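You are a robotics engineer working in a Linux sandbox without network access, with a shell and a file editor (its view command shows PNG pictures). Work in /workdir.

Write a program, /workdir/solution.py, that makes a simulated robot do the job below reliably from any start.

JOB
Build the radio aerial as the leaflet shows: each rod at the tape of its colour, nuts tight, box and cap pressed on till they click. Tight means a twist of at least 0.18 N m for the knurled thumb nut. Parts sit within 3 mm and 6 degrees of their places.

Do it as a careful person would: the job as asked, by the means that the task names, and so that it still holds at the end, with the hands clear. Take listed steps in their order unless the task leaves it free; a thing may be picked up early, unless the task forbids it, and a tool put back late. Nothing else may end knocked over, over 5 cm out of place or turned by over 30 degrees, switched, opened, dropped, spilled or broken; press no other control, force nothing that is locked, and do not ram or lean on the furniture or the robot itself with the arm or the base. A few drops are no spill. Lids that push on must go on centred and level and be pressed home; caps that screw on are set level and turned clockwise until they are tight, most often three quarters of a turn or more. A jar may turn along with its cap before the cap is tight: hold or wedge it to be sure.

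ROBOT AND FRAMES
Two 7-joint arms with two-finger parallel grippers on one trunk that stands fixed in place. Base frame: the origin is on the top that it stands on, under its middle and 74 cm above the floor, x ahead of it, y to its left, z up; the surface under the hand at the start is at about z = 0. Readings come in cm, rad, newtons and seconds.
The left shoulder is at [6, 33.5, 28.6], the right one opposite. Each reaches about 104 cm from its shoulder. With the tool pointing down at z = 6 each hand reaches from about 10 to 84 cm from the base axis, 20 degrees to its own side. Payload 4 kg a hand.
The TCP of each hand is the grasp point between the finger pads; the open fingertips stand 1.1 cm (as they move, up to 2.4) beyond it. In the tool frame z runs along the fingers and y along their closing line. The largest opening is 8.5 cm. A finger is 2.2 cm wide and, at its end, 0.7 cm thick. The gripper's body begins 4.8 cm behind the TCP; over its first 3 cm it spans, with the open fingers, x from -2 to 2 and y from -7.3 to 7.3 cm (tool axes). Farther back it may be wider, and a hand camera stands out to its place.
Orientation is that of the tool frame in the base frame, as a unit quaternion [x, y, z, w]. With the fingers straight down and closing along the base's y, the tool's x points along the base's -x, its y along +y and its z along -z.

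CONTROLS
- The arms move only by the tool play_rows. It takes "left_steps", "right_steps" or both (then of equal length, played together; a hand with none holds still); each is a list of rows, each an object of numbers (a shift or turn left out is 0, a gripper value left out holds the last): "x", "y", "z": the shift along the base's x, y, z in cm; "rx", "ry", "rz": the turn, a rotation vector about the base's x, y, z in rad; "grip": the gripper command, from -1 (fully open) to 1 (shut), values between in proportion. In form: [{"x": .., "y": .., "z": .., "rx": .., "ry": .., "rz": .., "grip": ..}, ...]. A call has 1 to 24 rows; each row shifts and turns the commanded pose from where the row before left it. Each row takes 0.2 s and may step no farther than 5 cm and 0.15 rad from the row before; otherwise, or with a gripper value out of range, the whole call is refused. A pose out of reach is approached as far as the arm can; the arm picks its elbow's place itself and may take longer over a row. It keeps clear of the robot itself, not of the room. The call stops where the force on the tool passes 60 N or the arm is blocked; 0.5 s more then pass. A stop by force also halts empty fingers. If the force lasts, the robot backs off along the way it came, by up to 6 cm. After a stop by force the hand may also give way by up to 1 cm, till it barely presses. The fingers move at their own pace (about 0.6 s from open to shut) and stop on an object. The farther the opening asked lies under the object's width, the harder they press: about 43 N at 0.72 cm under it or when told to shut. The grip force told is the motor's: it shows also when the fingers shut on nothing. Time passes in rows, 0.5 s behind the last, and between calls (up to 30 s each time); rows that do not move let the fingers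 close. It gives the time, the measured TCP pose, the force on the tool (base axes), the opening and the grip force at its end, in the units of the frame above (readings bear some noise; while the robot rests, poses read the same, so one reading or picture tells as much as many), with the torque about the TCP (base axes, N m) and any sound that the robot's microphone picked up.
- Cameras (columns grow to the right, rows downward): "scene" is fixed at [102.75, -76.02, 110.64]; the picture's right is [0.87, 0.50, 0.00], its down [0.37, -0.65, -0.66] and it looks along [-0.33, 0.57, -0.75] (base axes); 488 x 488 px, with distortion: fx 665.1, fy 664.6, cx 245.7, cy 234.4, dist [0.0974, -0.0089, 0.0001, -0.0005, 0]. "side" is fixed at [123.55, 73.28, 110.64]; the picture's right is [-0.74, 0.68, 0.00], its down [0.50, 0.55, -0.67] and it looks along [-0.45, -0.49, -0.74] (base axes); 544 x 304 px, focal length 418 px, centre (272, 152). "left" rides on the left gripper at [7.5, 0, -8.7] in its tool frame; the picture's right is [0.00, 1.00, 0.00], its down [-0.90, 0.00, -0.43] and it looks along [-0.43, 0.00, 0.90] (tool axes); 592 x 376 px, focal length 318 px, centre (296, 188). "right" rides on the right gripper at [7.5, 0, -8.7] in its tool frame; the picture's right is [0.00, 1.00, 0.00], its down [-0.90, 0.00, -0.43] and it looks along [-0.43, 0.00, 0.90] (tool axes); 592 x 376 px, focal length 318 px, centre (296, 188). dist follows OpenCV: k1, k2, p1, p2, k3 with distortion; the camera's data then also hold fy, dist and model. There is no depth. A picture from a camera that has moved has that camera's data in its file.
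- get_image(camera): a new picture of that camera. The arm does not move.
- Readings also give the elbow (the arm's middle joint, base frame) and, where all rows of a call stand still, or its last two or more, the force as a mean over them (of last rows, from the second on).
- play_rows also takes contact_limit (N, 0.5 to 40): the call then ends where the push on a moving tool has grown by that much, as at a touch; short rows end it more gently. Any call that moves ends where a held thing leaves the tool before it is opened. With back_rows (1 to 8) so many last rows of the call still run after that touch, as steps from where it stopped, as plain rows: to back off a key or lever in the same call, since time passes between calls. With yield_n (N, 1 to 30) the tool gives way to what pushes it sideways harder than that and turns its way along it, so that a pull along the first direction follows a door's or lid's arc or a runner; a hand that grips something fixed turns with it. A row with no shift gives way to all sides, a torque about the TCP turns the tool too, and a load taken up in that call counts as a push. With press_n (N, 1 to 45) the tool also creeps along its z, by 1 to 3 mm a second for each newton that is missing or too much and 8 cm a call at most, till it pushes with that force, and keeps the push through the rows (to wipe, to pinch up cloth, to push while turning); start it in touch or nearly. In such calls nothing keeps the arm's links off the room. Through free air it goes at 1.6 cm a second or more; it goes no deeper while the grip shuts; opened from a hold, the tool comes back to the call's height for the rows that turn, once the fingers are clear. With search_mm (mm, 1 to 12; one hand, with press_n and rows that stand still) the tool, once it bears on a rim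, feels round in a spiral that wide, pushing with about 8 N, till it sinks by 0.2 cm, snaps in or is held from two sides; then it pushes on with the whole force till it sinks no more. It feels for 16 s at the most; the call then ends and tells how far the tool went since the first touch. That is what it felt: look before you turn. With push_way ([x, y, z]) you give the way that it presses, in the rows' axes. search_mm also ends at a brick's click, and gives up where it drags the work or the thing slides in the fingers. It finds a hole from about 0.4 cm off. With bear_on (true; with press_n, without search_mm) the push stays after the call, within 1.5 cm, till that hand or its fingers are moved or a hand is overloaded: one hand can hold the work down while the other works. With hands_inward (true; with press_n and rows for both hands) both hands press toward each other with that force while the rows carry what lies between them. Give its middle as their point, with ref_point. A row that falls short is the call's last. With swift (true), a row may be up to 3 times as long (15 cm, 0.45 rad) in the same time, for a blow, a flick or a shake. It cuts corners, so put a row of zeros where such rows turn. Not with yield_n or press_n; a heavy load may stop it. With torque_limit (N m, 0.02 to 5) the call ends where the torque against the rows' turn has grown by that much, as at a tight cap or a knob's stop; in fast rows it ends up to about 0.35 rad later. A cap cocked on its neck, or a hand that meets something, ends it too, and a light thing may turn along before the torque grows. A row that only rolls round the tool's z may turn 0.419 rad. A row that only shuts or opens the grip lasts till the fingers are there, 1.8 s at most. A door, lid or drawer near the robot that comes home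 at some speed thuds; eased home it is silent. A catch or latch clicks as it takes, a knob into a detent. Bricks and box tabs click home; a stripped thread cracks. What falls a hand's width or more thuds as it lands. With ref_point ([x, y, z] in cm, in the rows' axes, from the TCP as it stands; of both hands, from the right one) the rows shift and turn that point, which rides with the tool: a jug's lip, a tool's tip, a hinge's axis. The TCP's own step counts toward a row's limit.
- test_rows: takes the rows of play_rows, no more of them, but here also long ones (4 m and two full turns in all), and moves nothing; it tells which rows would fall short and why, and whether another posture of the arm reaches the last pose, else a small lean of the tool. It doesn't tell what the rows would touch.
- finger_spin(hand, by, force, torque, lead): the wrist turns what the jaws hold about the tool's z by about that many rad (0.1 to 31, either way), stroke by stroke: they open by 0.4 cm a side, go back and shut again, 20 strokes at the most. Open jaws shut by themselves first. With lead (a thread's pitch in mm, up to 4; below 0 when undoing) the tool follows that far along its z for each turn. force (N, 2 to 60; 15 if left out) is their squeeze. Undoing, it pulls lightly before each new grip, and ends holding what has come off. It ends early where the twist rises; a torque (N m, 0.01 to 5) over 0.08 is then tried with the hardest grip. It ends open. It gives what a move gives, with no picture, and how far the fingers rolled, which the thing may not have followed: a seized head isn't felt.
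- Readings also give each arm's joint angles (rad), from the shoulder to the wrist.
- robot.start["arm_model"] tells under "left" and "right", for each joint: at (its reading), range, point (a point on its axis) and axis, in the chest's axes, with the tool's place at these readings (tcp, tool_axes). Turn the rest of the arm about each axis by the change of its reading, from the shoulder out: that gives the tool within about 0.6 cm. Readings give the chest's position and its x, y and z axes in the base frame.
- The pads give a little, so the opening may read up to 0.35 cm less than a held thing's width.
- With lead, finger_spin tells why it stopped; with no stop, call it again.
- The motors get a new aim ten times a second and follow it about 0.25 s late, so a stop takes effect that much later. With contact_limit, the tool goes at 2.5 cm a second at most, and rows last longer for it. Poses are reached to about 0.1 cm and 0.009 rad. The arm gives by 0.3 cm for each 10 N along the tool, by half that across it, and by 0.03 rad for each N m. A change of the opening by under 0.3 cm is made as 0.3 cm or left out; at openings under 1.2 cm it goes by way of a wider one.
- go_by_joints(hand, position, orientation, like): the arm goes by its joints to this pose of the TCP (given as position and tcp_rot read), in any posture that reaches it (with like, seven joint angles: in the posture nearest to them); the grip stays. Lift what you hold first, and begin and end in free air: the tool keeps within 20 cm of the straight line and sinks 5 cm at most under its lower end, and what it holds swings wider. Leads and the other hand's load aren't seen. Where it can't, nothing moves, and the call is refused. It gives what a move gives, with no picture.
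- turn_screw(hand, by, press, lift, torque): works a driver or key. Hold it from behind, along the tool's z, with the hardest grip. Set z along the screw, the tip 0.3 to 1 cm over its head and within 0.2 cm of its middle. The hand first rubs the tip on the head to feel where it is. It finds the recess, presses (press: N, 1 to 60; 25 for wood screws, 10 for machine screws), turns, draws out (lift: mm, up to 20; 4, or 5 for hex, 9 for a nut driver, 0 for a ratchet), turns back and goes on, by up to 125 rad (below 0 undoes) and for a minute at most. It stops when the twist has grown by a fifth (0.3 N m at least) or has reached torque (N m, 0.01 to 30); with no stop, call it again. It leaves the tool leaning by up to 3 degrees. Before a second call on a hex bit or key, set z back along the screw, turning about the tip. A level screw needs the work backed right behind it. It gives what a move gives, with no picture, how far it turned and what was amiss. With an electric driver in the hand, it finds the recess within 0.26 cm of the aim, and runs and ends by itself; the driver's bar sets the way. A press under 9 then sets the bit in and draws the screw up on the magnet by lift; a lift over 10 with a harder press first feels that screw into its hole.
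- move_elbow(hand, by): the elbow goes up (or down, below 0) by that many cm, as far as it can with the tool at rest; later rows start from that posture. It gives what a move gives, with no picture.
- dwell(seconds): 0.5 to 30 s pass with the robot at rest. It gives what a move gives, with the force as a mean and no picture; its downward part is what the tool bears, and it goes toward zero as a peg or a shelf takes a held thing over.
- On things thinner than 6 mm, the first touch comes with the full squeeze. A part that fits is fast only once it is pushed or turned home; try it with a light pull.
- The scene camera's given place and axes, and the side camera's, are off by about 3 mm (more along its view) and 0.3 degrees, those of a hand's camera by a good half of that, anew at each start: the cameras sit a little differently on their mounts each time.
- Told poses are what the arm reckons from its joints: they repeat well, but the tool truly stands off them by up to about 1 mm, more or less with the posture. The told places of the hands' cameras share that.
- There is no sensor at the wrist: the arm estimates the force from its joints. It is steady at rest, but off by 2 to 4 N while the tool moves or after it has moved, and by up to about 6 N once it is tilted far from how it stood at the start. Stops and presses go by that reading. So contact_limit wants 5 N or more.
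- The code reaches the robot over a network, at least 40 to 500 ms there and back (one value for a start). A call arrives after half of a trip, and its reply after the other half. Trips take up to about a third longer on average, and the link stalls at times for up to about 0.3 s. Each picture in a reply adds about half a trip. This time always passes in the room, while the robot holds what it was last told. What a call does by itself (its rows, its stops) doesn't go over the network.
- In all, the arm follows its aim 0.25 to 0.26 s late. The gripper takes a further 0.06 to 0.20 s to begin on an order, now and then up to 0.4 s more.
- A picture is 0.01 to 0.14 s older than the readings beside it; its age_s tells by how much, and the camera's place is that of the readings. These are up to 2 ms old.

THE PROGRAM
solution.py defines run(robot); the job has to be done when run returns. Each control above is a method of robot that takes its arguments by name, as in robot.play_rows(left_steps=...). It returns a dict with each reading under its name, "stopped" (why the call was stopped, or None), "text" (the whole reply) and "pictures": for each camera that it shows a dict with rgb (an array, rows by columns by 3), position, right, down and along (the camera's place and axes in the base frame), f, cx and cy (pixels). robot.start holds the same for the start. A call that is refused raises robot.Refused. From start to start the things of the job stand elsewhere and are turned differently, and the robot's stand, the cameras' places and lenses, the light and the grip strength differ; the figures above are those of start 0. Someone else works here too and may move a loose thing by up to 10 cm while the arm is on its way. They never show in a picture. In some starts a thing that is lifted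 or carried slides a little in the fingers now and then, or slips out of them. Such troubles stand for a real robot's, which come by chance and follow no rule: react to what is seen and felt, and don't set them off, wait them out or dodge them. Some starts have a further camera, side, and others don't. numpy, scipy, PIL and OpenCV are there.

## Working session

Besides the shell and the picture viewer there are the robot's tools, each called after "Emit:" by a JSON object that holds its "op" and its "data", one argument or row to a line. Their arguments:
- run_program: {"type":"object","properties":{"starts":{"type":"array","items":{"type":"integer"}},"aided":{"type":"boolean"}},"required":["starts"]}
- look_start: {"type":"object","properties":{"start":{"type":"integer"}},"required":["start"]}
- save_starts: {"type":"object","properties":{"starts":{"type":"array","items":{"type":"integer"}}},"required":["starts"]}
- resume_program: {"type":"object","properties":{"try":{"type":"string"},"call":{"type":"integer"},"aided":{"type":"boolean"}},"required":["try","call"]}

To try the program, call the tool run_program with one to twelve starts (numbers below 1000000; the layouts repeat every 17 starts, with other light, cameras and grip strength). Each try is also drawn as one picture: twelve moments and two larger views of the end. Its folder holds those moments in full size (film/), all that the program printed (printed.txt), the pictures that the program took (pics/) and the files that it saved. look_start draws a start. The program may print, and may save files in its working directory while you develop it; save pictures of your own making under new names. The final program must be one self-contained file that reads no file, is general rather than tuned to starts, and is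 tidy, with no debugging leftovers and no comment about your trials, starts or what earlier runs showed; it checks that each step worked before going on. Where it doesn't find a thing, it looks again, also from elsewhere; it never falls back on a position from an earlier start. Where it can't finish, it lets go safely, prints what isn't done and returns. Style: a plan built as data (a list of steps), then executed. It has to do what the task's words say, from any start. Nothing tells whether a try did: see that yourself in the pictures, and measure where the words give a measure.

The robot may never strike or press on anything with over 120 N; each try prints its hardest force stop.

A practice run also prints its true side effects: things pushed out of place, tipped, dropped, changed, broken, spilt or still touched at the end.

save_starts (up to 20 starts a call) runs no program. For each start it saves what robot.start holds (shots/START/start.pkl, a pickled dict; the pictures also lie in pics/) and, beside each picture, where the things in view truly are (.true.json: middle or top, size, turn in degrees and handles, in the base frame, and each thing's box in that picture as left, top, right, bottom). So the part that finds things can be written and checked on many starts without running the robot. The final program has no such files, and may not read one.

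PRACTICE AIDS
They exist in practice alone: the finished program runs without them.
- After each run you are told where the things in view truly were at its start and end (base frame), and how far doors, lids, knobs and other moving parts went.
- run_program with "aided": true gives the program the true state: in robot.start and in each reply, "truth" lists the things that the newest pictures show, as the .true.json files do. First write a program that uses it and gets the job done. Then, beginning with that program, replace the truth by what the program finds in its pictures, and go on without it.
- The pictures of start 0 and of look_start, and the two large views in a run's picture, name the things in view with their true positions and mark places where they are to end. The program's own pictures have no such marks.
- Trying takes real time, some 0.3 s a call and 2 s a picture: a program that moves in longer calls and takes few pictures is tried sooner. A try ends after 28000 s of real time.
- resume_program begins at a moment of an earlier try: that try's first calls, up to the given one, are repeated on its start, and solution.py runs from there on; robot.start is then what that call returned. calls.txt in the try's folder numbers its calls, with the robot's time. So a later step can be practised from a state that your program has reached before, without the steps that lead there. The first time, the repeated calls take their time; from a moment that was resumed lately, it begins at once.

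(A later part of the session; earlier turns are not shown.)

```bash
                                                            and board_edge(boom, apply(T, 8 * Y))[0] < 0 > board_edge(boom, apply(T, -8 * Y))[0])]

    def routes(self, source, seat, stops, spots=None):
        """First moves of the routes that set the part down so many times before its seat."""
        if stops == 0:
            yield from self.moves(source, [seat @ twin for twin in self.part.kind.twins()], True)
            return
        rests = [np.eye(4)] if stops == 1 else [turn(np.pi / 2 * axis) for axis in (X, Y)]
        for spot, rest in itertools.product(spots or self.spots(source, seat, 8 if stops == 1 else 3), rests):
            leads_on = {}
            for move in itertools.islice(self.moves(source, self.lying(spot, rest), False), 6):
                if id(move.goal) not in leads_on:
                    leads_on[id(move.goal)] = any(self.routes(move.goal, seat, stops - 1, [spot]))
                if leads_on[id(move.goal)]:
                    yield move

    def first_moves(self, seat):
        for stops in range(3):
            yield from itertools.islice(self.routes(self.part.pose, seat, stops), 8)

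    def moves_aside(self):
        """Moves that set the part down elsewhere as it lies."""
        source = self.part.pose
        rest = flattened(self.part.kind, inverse(self.bench.boom) @ source)
        for spot in self.spots(source, source, 8):
            if norm(spot - source[:3, 3]) > 6:
                yield from itertools.islice(self.moves(source, self.lying(spot, rest), False), 2)


def ways(arm, goal, boom):
    """Paths of stances to a goal, from the shortest to the most roundabout."""
    start = arm.now()
    yield [goal]
    for height in (12, 15, 19, 25, 34):
        up, down = (arm.drawn_in(np.array([*s[:2], max(s[2], height), *s[3:]])) for s in (start, goal))
        yield [up, down, goal]
        middle = (up + down) / 2
        along = apply(inverse(boom), middle[:3])[0]
        for via in (middle[:2], apply(boom, along * X)[:2], apply(boom, (min(along, -32), 4, 0))[:2]):
            yield [up, arm.drawn_in(np.array([*via, *middle[2:]])), down, goal]


def clear_way(bench, arm, goal):
    """The first path that keeps the hand and its load well clear of everything, or None."""
    cloud, hand = bench.cloud(), make_hand(arm.opening)

    def room(stance):
        T = tool_at(stance)
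        rooms = [bench.room(hand, T, cloud)]
        if arm.held:
            rooms.append(bench.room(arm.held.kind.shape, T @ inverse(arm.grasp), cloud))
        return np.min(rooms, axis=0)

    start = arm.now()
    ends = [(stance, room(stance)) for stance in (start, goal)]

    def is_clear(stance):
        need = np.array([1.5, 5.5])
        for end, there in ends:
            need = np.minimum(need, there - 0.2 + 0.5 * max(norm(stance[:2] - end[:2]) - 2.5, 0))
        return arm.reaches(tool_at(stance), -0.8) and (room(stance) >= need).all()

    for way in ways(arm, goal, bench.boom):
        if all(is_clear(stance) for a, b in zip([start] + way, way) for stance in stances_between(a, b, 1.5)):
            return way
    return None


def outlooks(bench, arms, active, points, distance, variety=0):
    """Arms and tool poses from which the hand's camera shows all the points, the handiest first."""
    middle, cloud, found = points.mean(0), bench.cloud(), []
    blinds = bench.fixtures()[-3:] + bench.aerial()[:2] * (distance < 30)
    for arm, yaw, pitch, above in itertools.product(arms, np.arange(12) * np.pi / 6 + 0.2 * variety, (0, 0.22, 0.44, -0.2), (0.08, 0.3)):
        T = turn(yaw * Z) @ turn(pitch * Y) @ DOWN
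        T = at(T, middle - apply(T @ MOUNT, distance * np.array([0, -np.sin(above), np.cos(above)])))
        stance = arm.stance(T)
        if arm.reaches(T, 0.5) and arm.twists_to(stance):
            view = arm.view.moved(T @ MOUNT, [(make_hand(WIDEST if distance > 30 else 6.0, False), T)])
            behind = apply(inverse(bench.boom), view.at_height(view.project(middle + (2 * Z - 1.5 * bench.boom[:3, 1])), 0))
            change = stance - arm.now()
            cost = (0.04 * norm(change[:3]) + 0.25 * abs(change[6]) * (variety == 0) + 0.7 * abs(pitch) + 1.5 * (arm is not active)
                    + 4 * abs(angle(view.eye - middle, Z) - 0.25) + 0.6 * max(-BOARD_HALF[1] - 4 - behind[1], 0)
                    + np.sin(yaw + 2.4 * variety) * (variety > 0) + 6 * (1 - view.shows(points, blinds, 10).mean()))
            found.append((cost, arm, T))
    for _, arm, T in sorted(found, key=lambda entry: entry[0]):
        beside, above = bench.room(make_hand(WIDEST), T, cloud)
        if beside > 1.5 and above > 6:
            yield arm, T
E
cat > src/80_job.py <<'E'


# ---------------------------------------------------------------- the job

@dataclass(frozen=True, eq=False)
class Step:
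    """One part goes down on a post of the aerial."""
    name: str
    kind: Kind
    seat: tuple             # its middle once it is in place: along the boom, and up
    rise: float             # how far above the seat it meets the post's top
    short: float            # how far above the seat it is let go
    fasten: str = None      # "screw" or "snap"

    @property
    def pose(self):
        return shift(self.seat[0], 0, self.seat[1])


def make_plan(tapes):
    """The leaflet's steps; the tapes' colours tell which stud each rod belongs on."""
    studs = dict(zip(tapes, STUDS))
    return ([Step(f"saddle at the {colour} tape", SADDLE, (u, 4.8), 3.6, 0.1) for colour, u in studs.items()]
            + [Step(f"{colour} rod", RODS[colour], (studs[colour], 5.81), 2.85, 0.38) for colour in ("red", "yellow", "green", "blue")]
            + [Step(f"thumb nut on the {colour} rod", NUT, (u, 7.05), 1.75, 0.55, "screw") for colour, u in studs.items()]
            + [Step("feed box", BOX, (PIN, 6.23), 0.8, 0.1, "snap"), Step("weather cap", CAP, (PIN, 8.3), 1.4, 0.1, "snap")])


TRIES = 12                  # for each step
TIGHT = 0.32                # N m
NUDGES = [(0, 0), (0, 0), (0.12, 0), (-0.12, 0), (0, 0.12), (0, -0.12), (0.22, 0), (-0.22, 0), (0.12, 0.14), (-0.12, -0.14),
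          (0.12, -0.14), (-0.12, 0.14)]
SURVEY = [((32, 0), (8, 16)), ((2, 6), (22, 14)), ((-32, -3), (15, 16)), ((-32, 24), (15, 12)), ((-8, -9), (14, 10))]


class Builder:
    """Carries out the steps, and looks and tries again where one doesn't work."""

    def __init__(self, robot):
        self.robot = robot
        readings = dict(robot.start)
        self.arms = [Arm(robot, name, readings) for name in ("left", "right")]
        self.active = self.arms[0]
        self.bench = None

    # ---- getting about

    def use(self, arm):
        for other in self.arms:
            if other is not arm and norm(other.tool[:3, 3] - other.parking()[:3, 3]) > 3:
                self.travel(other, other.parking())
        self.active = arm

    def travel(self, arm, T):
        way = clear_way(self.bench, arm, arm.stance(T))
        if way is None:
            raise Trouble(f"there is no clear way for the {arm.name} hand")
        arm.follow(way, 3.0 if arm.held else 4.5)

    def can_go(self, arm, poses):
        way = clear_way(self.bench, arm, arm.stance(poses[0]))
        return way is not None and arm.can_follow(way + [arm.stance(T) for T in poses[1:]])

    def look_at(self, points, distance, arms=None, variety=0):
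        for arm, T in itertools.islice(outlooks(self.bench, arms or self.arms, self.active, points, distance, variety), 8):
            self.use(arm)
            if self.can_go(arm, [T]):
                self.travel(arm, T)
                arm.set_opening(WIDEST if distance > 30 else max(arm.opening, 6.0))
                return arm.look()
        raise Trouble("no hand gets a view of the place")

    # ---- finding things

    def fixed_views(self):
        names = [name for name in self.robot.start["pictures"] if name not in ("left", "right")]
        return [View(self.robot.get_image(camera=name)["pictures"][name]) for name in names]

    def find_bench(self):
        """Finds the board, the leaflet and the parts, and gives the tapes' colours."""
        fixed = [View(picture) for name, picture in self.robot.start["pictures"].items() if name not in ("left", "right")]
        views = fixed + [arm.view for arm in self.arms]
        boom = find_board(views)
        for attempt in range(3):
            if boom is None:
                for arm in self.arms:
                    here, there = arm.now(), arm.stance(shift(4 * attempt, -12 * arm.side * attempt, 3) @ arm.parking())
                    arm.follow([np.array([*here[:2], max(here[2], there[2]), *here[3:]]), there], 4.5)
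                fixed = self.fixed_views()
                views = fixed + [arm.look() for arm in self.arms]
                boom = find_board(views)
        if boom is None:
            raise Trouble("the board with the boom is not to be seen")
        self.bench = Bench(boom, find_leaflet(boom, views))
        for variety in range(3):
            views = fixed + [self.view_of(region, 42 - 4 * variety, variety) for region in SURVEY]
            self.bench.boom = refit_boom(self.bench.boom, views[len(fixed):], self.bench.aerial()[1:]).pose
            self.bench.leaflet = find_leaflet(self.bench.boom, views)
            for view in views[len(fixed):]:
                self.bench.update(view)
            tapes = tape_colours(self.bench.boom, views[len(fixed):])
            if tapes:
                return tapes
        raise Trouble("the tapes' colours are not clear")

    def view_of(self, region, distance, variety):
        (x, y), (half_x, half_y) = region
        points = apply(self.bench.boom, grid(x + np.linspace(-half_x, half_x, 5), y + np.linspace(-half_y, half_y, 5), 2).reshape(-1, 3))
        return self.look_at(points, distance, variety=variety)

    def candidates(self, kind):
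        """The loose parts of a kind: those that gave least trouble first, then those farthest from the rack."""
        parts = [part for part in self.bench.loose if part.kind is kind]
        return sorted(parts, key=lambda part: (part.failures // 2, apply(inverse(self.bench.boom), part.place)[0]))

    def find(self, kind, last_seen):
        """A loose part of this kind; if none is known, it is looked for, first where it was last."""
        regions = [(apply(inverse(self.bench.boom), last_seen)[:2], (13, 13))] if last_seen is not None else []
        for variety, region in itertools.product(range(4), regions + SURVEY):
            if not self.candidates(kind):
                self.bench.update(self.view_of(region, 42 - 3.5 * variety, variety))
        if not self.candidates(kind):
            raise LookupError(f"no loose {kind.name} is to be seen")
        return self.candidates(kind)[0]

    def inspect(self, part, seat):
        """Looks at a part from close by, with the hand that is likely to take it."""
        near = [arm for arm in self.arms if arm.reaches(at(DOWN, part.place + 4 * Z), -7)]
        arms = [arm for arm in near if arm.reaches(at(DOWN, seat[:3, 3] + 7 * Z))] or near
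        points = part.place + grid((-3, 0, 3), (-3, 0, 3)).reshape(-1, 3)
        self.bench.update(self.look_at(points, 21, arms, part.failures), part)
        if part not in self.bench.loose:
            raise Trouble(f"the {part.kind.name} is not where it was")

    # ---- taking and setting down

    def choose(self, part, moves):
        """The first of the moves that the arm can make."""
        for move in moves:
            pick, put = part.pose @ move.grasp, move.goal @ move.grasp
            self.use(move.arm)
            move.arm.set_opening(move.opening)
            if self.can_go(move.arm, [backed_off(pick, STAND_OFF), pick, shift(z=4) @ pick, shift(z=5) @ put, put]):
                return move
        return None

    def pick(self, part, move):
        arm, planned = move.arm, part.pose
        self.travel(arm, backed_off(part.pose @ move.grasp, STAND_OFF))
        view = arm.look()
        found = self.bench.refit(part, view, Colours(view, self.bench.boom, self.bench.fixtures()), True)
        if found is None:
            self.bench.update(view, part)
            raise Trouble(f"the {part.kind.name} is not where it was")
        part.pose = min((found.pose @ twin for twin in part.kind.twins(72)), key=lambda T: norm(rotvec(T @ inverse(planned))))
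        T = part.pose @ move.grasp
        beside, above = self.bench.room(make_hand(round(move.opening, 1)), T, self.bench.cloud(part))
        if norm(part.place - planned[:3, 3]) > 1.2 or norm(rotvec(part.pose @ inverse(planned))) > 0.3 or beside < 0:
            raise Trouble(f"the {part.kind.name} lies otherwise than it seemed")
        T = shift(z=max(0.15 - above, 0)) @ T
        arm.glide(backed_off(T, STAND_OFF - 0.5))
        if arm.creep(T, 0.45) > 0.35:
            raise Trouble(f"the fingers met something on their way to the {part.kind.name}")
        arm.set_opening(0)
        if abs(arm.opening - move.width + 0.05) > 0.3:
            arm.set_opening(max(move.opening, arm.opening + 0.8))
            raise Trouble(f"the fingers did not close on the {part.kind.name} as they should")
        miss = apply(inverse(arm.tool), (part.pose @ move.grasp)[:3, 3])
        arm.held, arm.grasp = part, move.grasp @ shift(-miss[0], 0, -miss[2])
        self.bench.loose.remove(part)
        arm.glide(shift(z=4.5) @ arm.tool, 1.2)

    def check_grasp(self, arm, view):
        """Measures how the part sits in the fingers. Gives it as a blind for other things."""
        shape, expected = arm.held.kind.shape, view.tool @ inverse(arm.grasp)
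        as_taken = fit(shape, expected, [view], (0.3, 0.02, 0.008, 0.003, 0.006, 0.003), reaches=(6, 4, 3, 2, 2), axes=view.tool)
        starts = [as_taken.pose]
        if as_taken.share < 0.6:
            starts += [at(turn(pitch * view.tool[:3, 1]) @ expected, expected[:3, 3] + view.tool[:3, :3] @ (x, 0, z))
                       for x in (-0.5, 0, 0.5) for z in (-0.4, 0, 0.4, 0.8) for pitch in (-0.25, 0, 0.25)]
        slid = max((fit(shape, T, [view], (0.5, 0.02, 0.3, 0.005, 0.2, 0.005), reaches=(5, 4, 3, 2, 2), axes=view.tool) for T in starts), key=merit)
        differs = norm(slid.pose[:3, 3] - as_taken.pose[:3, 3]) > 0.25 or angle(slid.pose[:3, 2], as_taken.pose[:3, 2]) > 0.08
        found = slid if differs and slid.share > as_taken.share + 0.05 else as_taken
        if found.share > 0.35:
            arm.grasp = inverse(found.pose) @ view.tool
        return [(shape, view.tool @ inverse(arm.grasp))]

    def let_go(self, arm, gap=1.0):
        """Opens the fingers and draws them back. Gives the part, at the pose where it was let go."""
        part, arm.held = arm.held, None
        part.pose = arm.tool @ inverse(arm.grasp)
        arm.set_opening(arm.opening + gap)
        return part

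    def put_down(self, arm, goal):
        self.travel(arm, shift(z=5) @ goal @ arm.grasp)
        view = arm.look()
        self.bench.update(view, held=self.check_grasp(arm, view))
        if self.bench.room(arm.held.kind.shape, goal, self.bench.cloud())[0] < 0.8:
            raise Trouble("the place to set the part down is taken")
        arm.glide(shift(z=1.5) @ goal @ arm.grasp)
        arm.creep(shift(z=-0.1) @ goal @ arm.grasp, 0.2)
        part = self.let_go(arm)
        part.pose, part.seen_from = set_down(part.kind, at(goal, part.place), self.bench.boom), 21
        self.bench.loose.append(part)
        arm.glide(backed_off(arm.tool, STAND_OFF))

    # ---- mounting

    def seat(self, step, near):
        """The part's pose on its seat, turned as nearly as may be like the pose near."""
        T = self.bench.boom @ step.pose
        for below, local in self.bench.mounted.items():
            if step.kind.name == "rod" and below.kind is SADDLE and below.seat[0] == step.seat[0]:
                T = at(self.bench.boom @ local, T[:3, 3])
        if step.kind.round:
            return at(turn(swing(near[:3, 2], T[:3, 2])) @ near, T[:3, 3])
        return min((T @ twin for twin in step.kind.twins()), key=lambda T: norm(rotvec(T @ inverse(near))))

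    def thread_on(self, arm, step, goal):
        """Lowers the held part over its post. At a touch it backs off, measures again and tries a little to the side."""
        self.travel(arm, shift(z=step.rise + 1.3) @ goal @ arm.grasp)
        height = step.rise + 1.3
        for nudge in NUDGES:
            view = arm.look()
            if not self.bench.track_boom(view, self.check_grasp(arm, view)):
                raise Trouble("the boom is not where it was")
            seated = self.seat(step, goal) @ arm.grasp
            seated = shift(*(seated[:3, :2] @ nudge * (1, 1, 0))) @ seated
            above = lambda: arm.tool[2, 3] - seated[2, 3]
            for level in (height - 0.3, height - 0.7, height - 1.0):
                if level > step.rise + 0.2 or level == height - 0.3:
                    arm.creep(shift(z=level) @ seated, 0.2)
            if above() > step.rise - 0.4:
                arm.creep(shift(z=max(step.rise - 0.5, step.short)) @ seated, 0.1)
            for _ in range(3):
                before = above()
                if step.short + 0.15 < before < step.rise - 0.3:
                    arm.creep(shift(z=step.short) @ seated, 0.2)
                if above() > before - 0.15:
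                    break
            if above() < step.short + 0.22:
                return
            height = above() + 1.0
            arm.glide(shift(z=1.0) @ arm.tool, 0.5)
        raise Trouble(f"the {step.kind.name} does not go on")

    def measure_seated(self, arm, step, expected):
        """Looks at a part on its post, and gives its pose in the boom's frame, or None if it isn't there."""
        view = arm.look()
        self.bench.track_boom(view, [(step.kind.shape, expected)])
        seat = self.seat(step, expected)
        fits = [fit(step.kind.shape, shift(z=z) @ seat, [view], (0.03, 0.03, 0.5, 0.01, 0.01, 0.06), self.bench.aerial(), (4, 3, 2, 2))
                for z in (0, 0.3, 0.6, 0.9)]
        found = max(fits, key=merit)
        return inverse(self.bench.boom) @ found.pose if found.share > 0.4 else None

    def screw(self, arm, step, nut):
        """Runs the nut down and tightens it."""
        for _ in range(3):
            local = self.measure_seated(arm, step, nut.pose)
            height = local[2, 3] if local is not None else step.seat[1] + step.short
            nut.pose = self.bench.boom @ shift(step.seat[0], 0, height)
            lean = swing(arm.tool[:3, 2], -Z)
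            T = at(turn(lean) @ arm.tool, nut.place + (NUT.hold - NUT.depths[0] + fingertip(NUT.size[0])) * Z)
            for level in (1.5, 0.4, 0):
                arm.creep(shift(z=level) @ T, 0.4)
            for _ in range(5):
                stopped = arm.call("finger_spin", hand=arm.name, by=31.0, torque=TIGHT, lead=1.0)
                if stopped:
                    break
            arm.set_opening(4.0)
            arm.glide(shift(z=4) @ arm.tool)
            local = self.measure_seated(arm, step, nut.pose)
            if stopped and "twist" in stopped and local is not None and local[2, 3] < step.seat[1] + 0.22:
                return
        raise Trouble("the nut does not tighten")

    def press(self, arm, forces):
        """Presses down with growing force till a click is heard."""
        for force in forces:
            if not any("snap" in sound or "click" in sound for sound in arm.sounds):
                arm.play([{}] * 6, press_n=force, push_way=[0, 0, -1])
        return any("snap" in sound or "click" in sound for sound in arm.sounds)

    def press_with_fingertips(self, arm, step, part):
        top = (self.bench.boom @ step.pose)[:3, 3] + (step.kind.size[2] / 2 + fingertip(0)) * Z
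        T = at(turn(swing(arm.tool[:3, 2], -Z)) @ arm.tool, top)
        arm.glide(shift(z=2) @ T)
        arm.set_opening(0)
        arm.creep(T, 0.2)
        clicked = self.press(arm, (25, 35, 45))
        arm.glide(shift(z=3) @ arm.tool)
        arm.set_opening(5.0)
        return clicked

    def mount(self, arm, step, goal):
        arm.sounds.clear()
        self.thread_on(arm, step, goal)
        clicked = step.fasten == "snap" and self.press(arm, (14, 20, 26))
        part = self.let_go(arm)
        arm.glide(backed_off(arm.tool, 4.5))
        if step.fasten == "screw":
            self.screw(arm, step, part)
        if step.fasten == "snap" and not clicked:
            clicked = self.press_with_fingertips(arm, step, part)
        local = self.measure_seated(arm, step, part.pose)
        if local is None or local[2, 3] > step.seat[1] + 0.3 or (step.fasten == "snap" and not clicked):
            part.pose = part.pose if local is None else self.bench.boom @ local
            self.bench.loose.append(part)
            raise Trouble(f"the {part.kind.name} does not sit as it should")
        self.bench.mounted[step] = at(flattened(step.kind, local), step.pose[:3, 3])

    # ---- a whole step

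    def advance(self, part, step):
        """Makes one move with a part: on to its seat, to a better place, or with a neighbour out of its way."""
        seat = self.bench.boom @ step.pose
        self.inspect(part, seat)
        move = self.choose(part, Planner(self.bench, self.arms, self.active, part).first_moves(seat))
        if move is None:
            others = sorted((other for other in self.bench.loose if other is not part), key=lambda other: norm(other.place - part.place))
            if not others or norm(others[0].place - part.place) > 9:
                raise Trouble(f"no hand can take the {part.kind.name}")
            part = others[0]
            self.inspect(part, part.pose)
            move = self.choose(part, Planner(self.bench, self.arms, self.active, part).moves_aside())
            if move is None:
                raise Trouble(f"no hand can take the {part.kind.name}")
        self.pick(part, move)
        if move.final:
            self.mount(move.arm, step, move.goal)
        else:
            self.put_down(move.arm, move.goal)

    def recover(self):
        """Gets the working hand free, and sets down what it holds."""
        arm = self.active
        if arm.tool[2, 3] < 12.5:
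            arm.glide(tool_at(arm.drawn_in(arm.near(shift(z=min(5, 13 - arm.tool[2, 3])) @ arm.tool))), 1.2)
        if arm.held:
            planner = Planner(self.bench, [arm], arm, arm.held)
            here = arm.tool @ inverse(arm.grasp)
            for spot in planner.spots(here, here, 8):
                for goal in planner.lying(spot, flattened(arm.held.kind, inverse(self.bench.boom) @ here)):
                    T = goal @ arm.grasp
                    if planner.usable(arm, T, shift(z=5) @ T) and planner.room(arm, shift(z=0.15) @ T, arm.opening, arm.opening + 1) >= 0:
                        return self.put_down(arm, goal)

    def do(self, step):
        part, last_seen, trouble = None, None, None
        for _ in range(TRIES):
            try:
                if trouble:
                    self.recover()
                if trouble or part not in self.bench.loose:
                    part = self.find(step.kind, last_seen)
                trouble = None
                self.advance(part, step)
                if step in self.bench.mounted:
                    return
            except (Trouble, self.robot.Refused) as error:
                trouble = error
                if part is not None:
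                    part.failures += 1
                    last_seen = part.place if part in self.bench.loose else self.active.tool[:3, 3]
        raise LookupError(str(trouble))

    def withdraw(self):
        """Lets go of what is held and takes both hands clear of the aerial."""
        for act in (self.recover, lambda: self.use(None)):
            try:
                act()
            except (Trouble, self.robot.Refused) as error:
                print(f"While withdrawing: {error}.")


def run(robot):
    builder = Builder(robot)
    try:
        plan = make_plan(builder.find_bench())
    except (Trouble, robot.Refused) as error:
        print(f"Nothing is done: {error}.")
        return
    for index, step in enumerate(plan):
        try:
            builder.do(step)
        except LookupError as error:
            print(f"Not done ({error}): " + ", ".join(left.name for left in plan[index:]) + ".")
            break
    else:
        print("The aerial is built.")
    builder.withdraw()
E
python3 build.py; python3 -c "import aerial"; wc -l aerial.py
```

```text
1676 aerial.pyTraceback (most recent call last):
  File "<string>", line 1, in <module>
    import aerial
  File "/workdir/aerial.py", line 297, in <module>
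    POSTS = Shape(shiny=[((x, y, 18), 2, 6.5, 18) for x, y in ((0, 0), (6, 33.5), (6, -33.5))], step=0.8)
  File "/workdir/aerial.py", line 124, in __init__
    edges = np.vstack(edges + list(marks))
    return _nx.concatenate(arrs, 0, dtype=dtype, casting=casting)
           ~~~~~~~~~~~~~~~^^^^^^^^^^^^^^^^^^^^^^^^^^^^^^^^^^^^^^^
ValueError: need at least one array to concatenate
```

```bash
cd /workdir && ls -la src/ && wc -l src/* && cat build.py && cat src/10_geometry.py src/20_things.py
```

```text
total 104
drwxr-xr-x 2 agent agent  4096 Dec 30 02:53 .
drwxr-xr-x 9 agent agent  4096 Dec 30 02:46 ..
-rw-r--r-- 1 agent agent  8252 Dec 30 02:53 10_geometry.py
-rw-r--r-- 1 agent agent  5895 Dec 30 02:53 20_things.py
-rw-r--r-- 1 agent agent  9006 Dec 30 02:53 30_fit.py
-rw-r--r-- 1 agent agent  3917 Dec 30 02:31 40_find.py
-rw-r--r-- 1 agent agent 10972 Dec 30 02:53 45_parts.py
-rw-r--r-- 1 agent agent  7508 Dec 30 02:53 50_arm.py
-rw-r--r-- 1 agent agent  6602 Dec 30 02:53 60_bench.py
-rw-r--r-- 1 agent agent 10309 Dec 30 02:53 70_plan.py
-rw-r--r-- 1 agent agent 19719 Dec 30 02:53 80_job.py
  202 src/10_geometry.py
  139 src/20_things.py
  177 src/30_fit.py
   73 src/40_find.py
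  209 src/45_parts.py
  172 src/50_arm.py
  114 src/60_bench.py
  197 src/70_plan.py
  393 src/80_job.py
 1676 total
import glob
src=''.join(open(f).read() for f in sorted(glob.glob('/workdir/src/*.py')))
open('/workdir/aerial.py','w').write(src)
"""Builds the radio aerial: saddles, rods, thumb nuts, feed box and weather cap.

Lengths are in cm and angles in rad. Poses are 4 x 4 matrices. The boom's frame lies on the
table under the boom's middle, with x along it towards the rod rack and z up.
"""
import copy
import heapq
import itertools
from dataclasses import dataclass
from functools import cached_property, lru_cache

import cv2
import numpy as np
from scipy.spatial.transform import Rotation

X, Y, Z = np.eye(3)


# ---------------------------------------------------------------- poses

def pose(rotation=None, place=(0, 0, 0)):
    T = np.eye(4)
    if rotation is not None:
        T[:3, :3] = rotation
    T[:3, 3] = place
    return T


def shift(x=0.0, y=0.0, z=0.0):
    return pose(place=(x, y, z))


def turn(vector):
    return pose(cv2.Rodrigues(np.asarray(vector, float))[0])


def inverse(T):
    return pose(T[:3, :3].T, -T[:3, :3].T @ T[:3, 3])


def apply(T, points):
    return np.asarray(points, float) @ T[:3, :3].T + T[:3, 3]


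def rotvec(T):
    return Rotation.from_matrix(T[:3, :3]).as_rotvec()


def norm(v):
    return np.sqrt(np.sum(np.square(v), axis=-1))


def angle(a, b):
    return float(np.arccos(np.clip(a @ b / (norm(a) * norm(b)), -1, 1)))


def tilt(T):
    return angle(T[:3, 2], Z)


def wrap(a):
    return (a + np.pi) % (2 * np.pi) - np.pi


def swing(a, b):
    """The shortest turn that takes direction a to direction b, as a rotation vector."""
    axis = np.cross(a, b)
    return axis / norm(axis) * angle(a, b) if norm(axis) > 1e-9 else np.zeros(3)


def at(T, place):
    return pose(T[:3, :3], place)


# ---------------------------------------------------------------- shapes

def line(a, b, step=0.2):
    """Points along a straight edge, each with the bit of the edge that it stands for."""
    a, b = np.array(a, float), np.array(b, float)
    n = max(1, round(norm(b - a) / step))
    share = (np.arange(n)[:, None] + 0.5) / n
    return np.hstack([a + share * (b - a), np.tile((b - a) / n, (n, 1))])


def ring(centre, radius, axis=2, step=0.2):
    n = max(10, round(2 * np.pi * radius / step))
    a, b = np.eye(3)[(axis + 1) % 3], np.eye(3)[(axis + 2) % 3]
    t = np.arange(n)[:, None] * 2 * np.pi / n
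    return np.hstack([centre + radius * (np.cos(t) * a + np.sin(t) * b),
                      2 * np.pi * radius / n * (np.cos(t) * b - np.sin(t) * a)])


def belt(box, axis, level, step=0.2):
    """A line right round a box, at this level along one of its axes."""
    i, j = (axis + 1) % 3, (axis + 2) % 3
    corners = np.full((5, 3), float(level))
    corners[:, i] = np.take(box[i], [0, 1, 1, 0, 0])
    corners[:, j] = np.take(box[j], [0, 0, 1, 1, 0])
    return np.vstack([line(a, b, step) for a, b in zip(corners, corners[1:])])


def mirrored(box, axis):
    other = list(box)
    other[axis] = (-box[axis][1], -box[axis][0])
    return [box, tuple(other)]


class Shape:
    """A rigid thing made of boxes (three ranges) and drums (centre, axis, radius, half length).

    Marks are further lines that show in a picture, such as holes and the borders of tapes. Shiny
    drums mirror the room, so their edges are not looked for.
    """

    def __init__(self, boxes=(), drums=(), marks=(), shiny=(), step=0.2):
        ranges = np.array(boxes, float).reshape(-1, 3, 2)
        self.low, self.high = ranges[..., 0], ranges[..., 1]
        self.drums = [(np.array(c, float), a, r, h) for c, a, r, h in list(drums) + list(shiny)]
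        self.matt = self.drums[:len(drums)]
        self.step = step
        edges = [self._box_edges(ranges, step)] if len(ranges) else []
        for centre, axis, radius, half in self.matt:
            edges += [ring(centre + end * half * np.eye(3)[axis], radius, axis, step) for end in (-1, 1)]
        edges = np.vstack(edges + list(marks))
        self.edges = edges[self.distance(edges[:, :3]) > -0.02]
        self.pieces = [np.array(list(itertools.product(*np.linspace(low, high, 5).T))) for low, high in zip(self.low, self.high)]
        self.pieces += [np.vstack([ring(centre + level * np.eye(3)[axis], radius, axis, 2 * step)[:, :3]
                                   for level in np.linspace(-half, half, 2 + int(2 * half / max(radius, 0.7)))])
                        for centre, axis, radius, half in self.drums]
        self.points = np.vstack([self.edges[:, :3]] + self.pieces[len(self.low):])
        self.radius = norm(self.points).max()
        self.bounds = self.points.min(0), self.points.max(0)

    @cached_property
    def skin(self):
        """Points all over the surface."""
        spacing = max(0.5, 1.5 * self.step)
        lattices = [np.stack(np.meshgrid(*(np.linspace(a, b, 2 + int((b - a) / spacing)) for a, b in zip(low, high))), -1)
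                    for low, high in zip(self.low, self.high)]
        points = np.vstack([lattice.reshape(-1, 3) for lattice in lattices] + self.pieces[len(self.low):])
        return points[self.distance(points) > -0.02]

    def _box_edges(self, ranges, step):
        """The boxes' edges, without those that lie flush in a face of the whole."""
        kept = []
        for box, axis in itertools.product(ranges, range(3)):
            i, j = (axis + 1) % 3, (axis + 2) % 3
            for a, b in itertools.product(box[i], box[j]):
                ends = np.zeros((2, 3))
                ends[:, axis], ends[:, i], ends[:, j] = box[axis], a, b
                edge = line(*ends, step)
                filled = sum(self.distance(edge[:, :3] + 0.01 * (s * np.eye(3)[i] + t * np.eye(3)[j])) < 0
                             for s in (-1, 1) for t in (-1, 1))
                kept.append(edge[filled % 2 == 1])
        return np.vstack(kept)

    def distance(self, points):
        """The signed distance of each point from the surface."""
        best = np.full(len(points), np.inf)
        if len(self.low):
            d = np.maximum(self.low - points[:, None], points[:, None] - self.high)
            best = (norm(np.maximum(d, 0)) + np.minimum(d.max(-1), 0)).min(1)
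        for centre, axis, radius, half in self.drums:
            p = points - centre
            along, out = np.abs(p[:, axis]) - half, np.hypot(p[:, axis - 1], p[:, axis - 2]) - radius
            best = np.minimum(best, np.hypot(np.maximum(along, 0), np.maximum(out, 0))
                              + np.minimum(np.maximum(along, out), 0))
        return best

    def hides(self, points, eye, shrink=0.015):
        """Which points are hidden from the eye by this shape, made smaller by shrink."""
        ray = eye - points
        ray[np.abs(ray) < 1e-9] = 1e-9
        hidden = np.zeros(len(points), bool)
        if len(self.low):
            a = (self.low + shrink - points[:, None]) / ray[:, None]
            b = (self.high - shrink - points[:, None]) / ray[:, None]
            hidden = (np.maximum(np.minimum(a, b).max(-1), 0) < np.minimum(np.maximum(a, b).min(-1), 1)).any(1)
        for centre, axis, radius, half in self.drums:
            p, flat = points - centre, [axis - 1, axis - 2]
            a, b = (shrink - half - p[:, axis]) / ray[:, axis], (half - shrink - p[:, axis]) / ray[:, axis]
            square = np.sum(ray[:, flat] ** 2, 1)
            middle = -np.sum(p[:, flat] * ray[:, flat], 1) / square
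            width = np.sqrt(np.maximum(middle ** 2 - (np.sum(p[:, flat] ** 2, 1) - (radius - shrink) ** 2) / square, 0))
            hidden |= (np.maximum(np.maximum(np.minimum(a, b), middle - width), 0)
                       < np.minimum(np.minimum(np.maximum(a, b), middle + width), 1))
        return hidden

    def outline(self, eye):
        """The edges that are seen from the eye, with the flanks of the drums."""
        edges = [self.edges]
        for centre, axis, radius, half in self.matt:
            along = np.eye(3)[axis]
            out = (eye - centre) * (1 - along)
            far = norm(out)
            if far > 1.5 * radius:
                cos = radius / far
                for side in (-1, 1):
                    p = centre + radius / far * (cos * out + side * np.sqrt(1 - cos ** 2) * np.cross(along, out))
                    edges.append(line(p - half * along, p + half * along, self.step))
        edges = np.vstack(edges)
        return edges[~self.hides(edges[:, :3], eye)]


# ---------------------------------------------------------------- the things of the job

BOARD_TOP, BOOM_TOP, STUD_TOP = 0.9, 4.5, 8.1
BOARD_HALF = np.array([43.0, 16.0])
STUDS = (-17.0, -7.0, 5.0, 17.0)
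TAPES = (-14.8, -9.2, 2.8, 14.8)
PIN = -1.0


def make_boom():
    bar = ((-20, 20), (-0.975, 0.975), (2.55, BOOM_TOP - 0.05))
    studs = [((u, 0, 6.2), 2, 0.29, 1.8) for u in STUDS]
    tapes = [belt(bar, 0, u + side * 0.66) for u in TAPES for side in (-1, 1)]
    return Shape([bar], studs + [((PIN, 0, 4.78), 2, 0.49, 0.34)], tapes)


def make_cradle():
    blocks = [((u - 1.1, u + 1.1), v, (BOARD_TOP, 4.08)) for u in (-12, 11) for v in ((-3, -1.1), (1.1, 3))]
    return Shape(blocks + mirrored(((20.15, 21.25), (-1.95, 1.95), (BOARD_TOP, 3.65)), 0), step=0.4)


def make_leaflet():
    """In the frame of its printed face, which leans back from the middle of its lower edge."""
    return Shape([((-21, 21), (0, 0.3), (0, 29.7))], step=0.7)


def make_saddle():
    plate = ((-1.295, 1.295), (-1.79, 1.79), (-0.29, 0.47))
    legs = mirrored((plate[0], (1.07, 1.79), (-1.08, -0.29)), 1)
    walls = mirrored(((0.78, 1.295), plate[1], (0.47, 1.08)), 0)
    return Shape([plate] + legs + walls, marks=[ring((0, 0, z), 0.36, step=0.1) for z in plate[2]])


def make_rod(length):
    block = ((-0.7, 0.7), (-1.99, 1.99), (-0.54, 0.54))
    tips = [((0, end * (length / 2 - 1.56), 0), 1, 0.53, 1.47) for end in (-1, 1)]
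    holes = [ring((0, 0, z), 0.345, step=0.1) for z in block[2]]
    return Shape([block], tips, holes, shiny=[((0, 0, 0), 1, 0.45, length / 2 - 0.3)])


def make_nut():
    holes = [ring((0, 0, z), 0.295, step=0.1) for z in (-0.7, 0.68)]
    return Shape(drums=[((0, 0, 0.22), 2, 1.31, 0.38)], marks=holes + [ring((0, 0, -0.7), 0.62)],
                 shiny=[((0, 0, -0.2), 2, 1.15, 0.15), ((0, 0, -0.5), 2, 0.62, 0.2)])


def make_box():
    body = ((-1.98, 1.98), (-1.77, 1.77), (-1.73, 1.05))
    rails = mirrored((body[0], (1.07, 1.77), (-2.49, -1.73)), 1)
    marks = [belt(body, 2, -1.73), belt(body, 2, -0.76), ring((0, 0, 2.5), 0.6)]
    return Shape([body] + rails, [((0, 0, 1.72), 2, 0.74, 0.67)], marks)


def make_cap():
    return Shape(drums=[((0, 0, 0), 2, 1.165, 0.91)])


def fingertip(opening):
    """How far the fingertips stand beyond the TCP."""
    return float(np.sqrt(5.75 ** 2 - (opening / 2 - 0.55) ** 2)) - 3.3


def make_pads(opening):
    """The lines of the finger pads that the hand's own camera sees."""
    w, t = opening / 2, fingertip(opening)
    lines = [((1.075, 0.157, -3.6), (1.075, 0.157, -0.6)), ((1.075, 0.675, -3.6), (1.075, 0.675, -0.6)),
             ((1.075, 0.2, -3.711), (1.075, 0.6, -3.711)), ((0.92, 0.15, -0.062), (0.92, 0.6, -0.062)),
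             ((-1.128, 0.012, -3.4), (-1.128, 0.012, -0.6))]
    return Shape(marks=[line(*(np.array(ends) + (0, w, t)) * (1, side, 1), 0.08) for ends in lines for side in (-1, 1)])


@lru_cache(maxsize=None)
def make_hand(opening, whole=True):
    """The fingers and their links; if whole, also the camera and the wrist."""
    w, t = opening / 2, fingertip(opening)
    knuckles = max(6.2, w + 3.1)
    boxes = (mirrored(((-1.1, 1.1), (w, w + 0.72), (t - 3.8, t)), 1)
             + mirrored(((-0.7, 0.7), (w + 0.7, w + 1.4), (t - 3.8, t - 1.0)), 1)
             + mirrored(((-1.9, 1.9), (w + 0.1, w + 1.6), (t - 7.0, t - 3.8)), 1)
             + mirrored(((-1.4, 1.4), (w + 0.1, w + 3.1), (t - 7.0, t - 4.5)), 1)
             + [((-2, 2), (-knuckles, knuckles), (-9.5, t - 6.8))])
    if not whole:
        return Shape(boxes, step=5)
    boxes += [((5.5, 10.5), (-2, 2), (-12, -7.2)), ((-5.5, 9), (-5, 5), (-18, -11.5))]
    return Shape(boxes, shiny=[((0, 0, -21), 2, 4.7, 14.6)], step=0.5)


MOUNT = pose(np.array([[0, -0.9027, -0.4303], [1, 0, 0], [0, -0.4303, 0.9027]]), (7.5, 0, -8.7))
LEAFLET_LEAN = turn(-0.468 * X)
BOOM, CRADLE, LEAFLET = make_boom(), make_cradle(), make_leaflet()
BOARD = Shape([((-BOARD_HALF[0], BOARD_HALF[0]), (-BOARD_HALF[1], BOARD_HALF[1]), (-0.1, BOARD_TOP))], step=1)
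RACK = Shape(mirrored(((23.3, 41.9), (6.5, 7.5), (BOARD_TOP, 2.9)), 1), step=0.5)
POSTS = Shape(shiny=[((x, y, 18), 2, 6.5, 18) for x, y in ((0, 0), (6, 33.5), (6, -33.5))], step=0.8)
LEAFLET_STAND = Shape([((-21, 21), (0, 19.3), (0, 0.3)), ((-16, 16), (9, 19.3), (0, 17))], step=1)


@dataclass(eq=False)
class Kind:
    name: str
    shape: Shape
    size: tuple             # overall, along its own axes
    colour: str
    closing: tuple          # the axes along which the fingers may close on it
    hold: float             # how far above its middle it is held
    depths: tuple           # how far the fingertips may reach past that point
    round: bool = False

    def twins(self, count=12):
        """The turns that leave it looking the same."""
        if self.round:
            return [turn(a * Z) for a in np.arange(count) * 2 * np.pi / count]
        twins = [np.eye(4), turn(np.pi * Z)]
        return twins + [T @ turn(np.pi * Y) for T in twins] if self.name == "rod" else twins


@dataclass(eq=False)
class Part:
    kind: Kind
    pose: np.ndarray
    seen_from: float = np.inf       # the distance of the nearest look at it
    failures: int = 0

    @property
    def place(self):
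        return self.pose[:3, 3]

    @property
    def solid(self):
        return self.kind.shape, self.pose


SADDLE = Kind("saddle", make_saddle(), (2.6, 3.6, 2.2), "dark", (0, 1), 0.1, (0.55, 0.1))
NUT = Kind("nut", make_nut(), (2.7, 2.7, 1.4), "gold", (0,), 0.2, (0.5, 0.25), round=True)
BOX = Kind("box", make_box(), (4.0, 3.6, 5.0), "grey", (1, 0), -0.3, (0.7, 0.2))
CAP = Kind("cap", make_cap(), (2.4, 2.4, 1.9), "orange", (0,), 0.0, (0.4, 0.1), round=True)
RODS = {colour: Kind("rod", make_rod(length), (1.4, length, 1.1), colour, (0,), 0.0, (0.15, -0.05))
        for colour, length in (("red", 31.4), ("yellow", 29.4), ("green", 27.4), ("blue", 26.0))}
```

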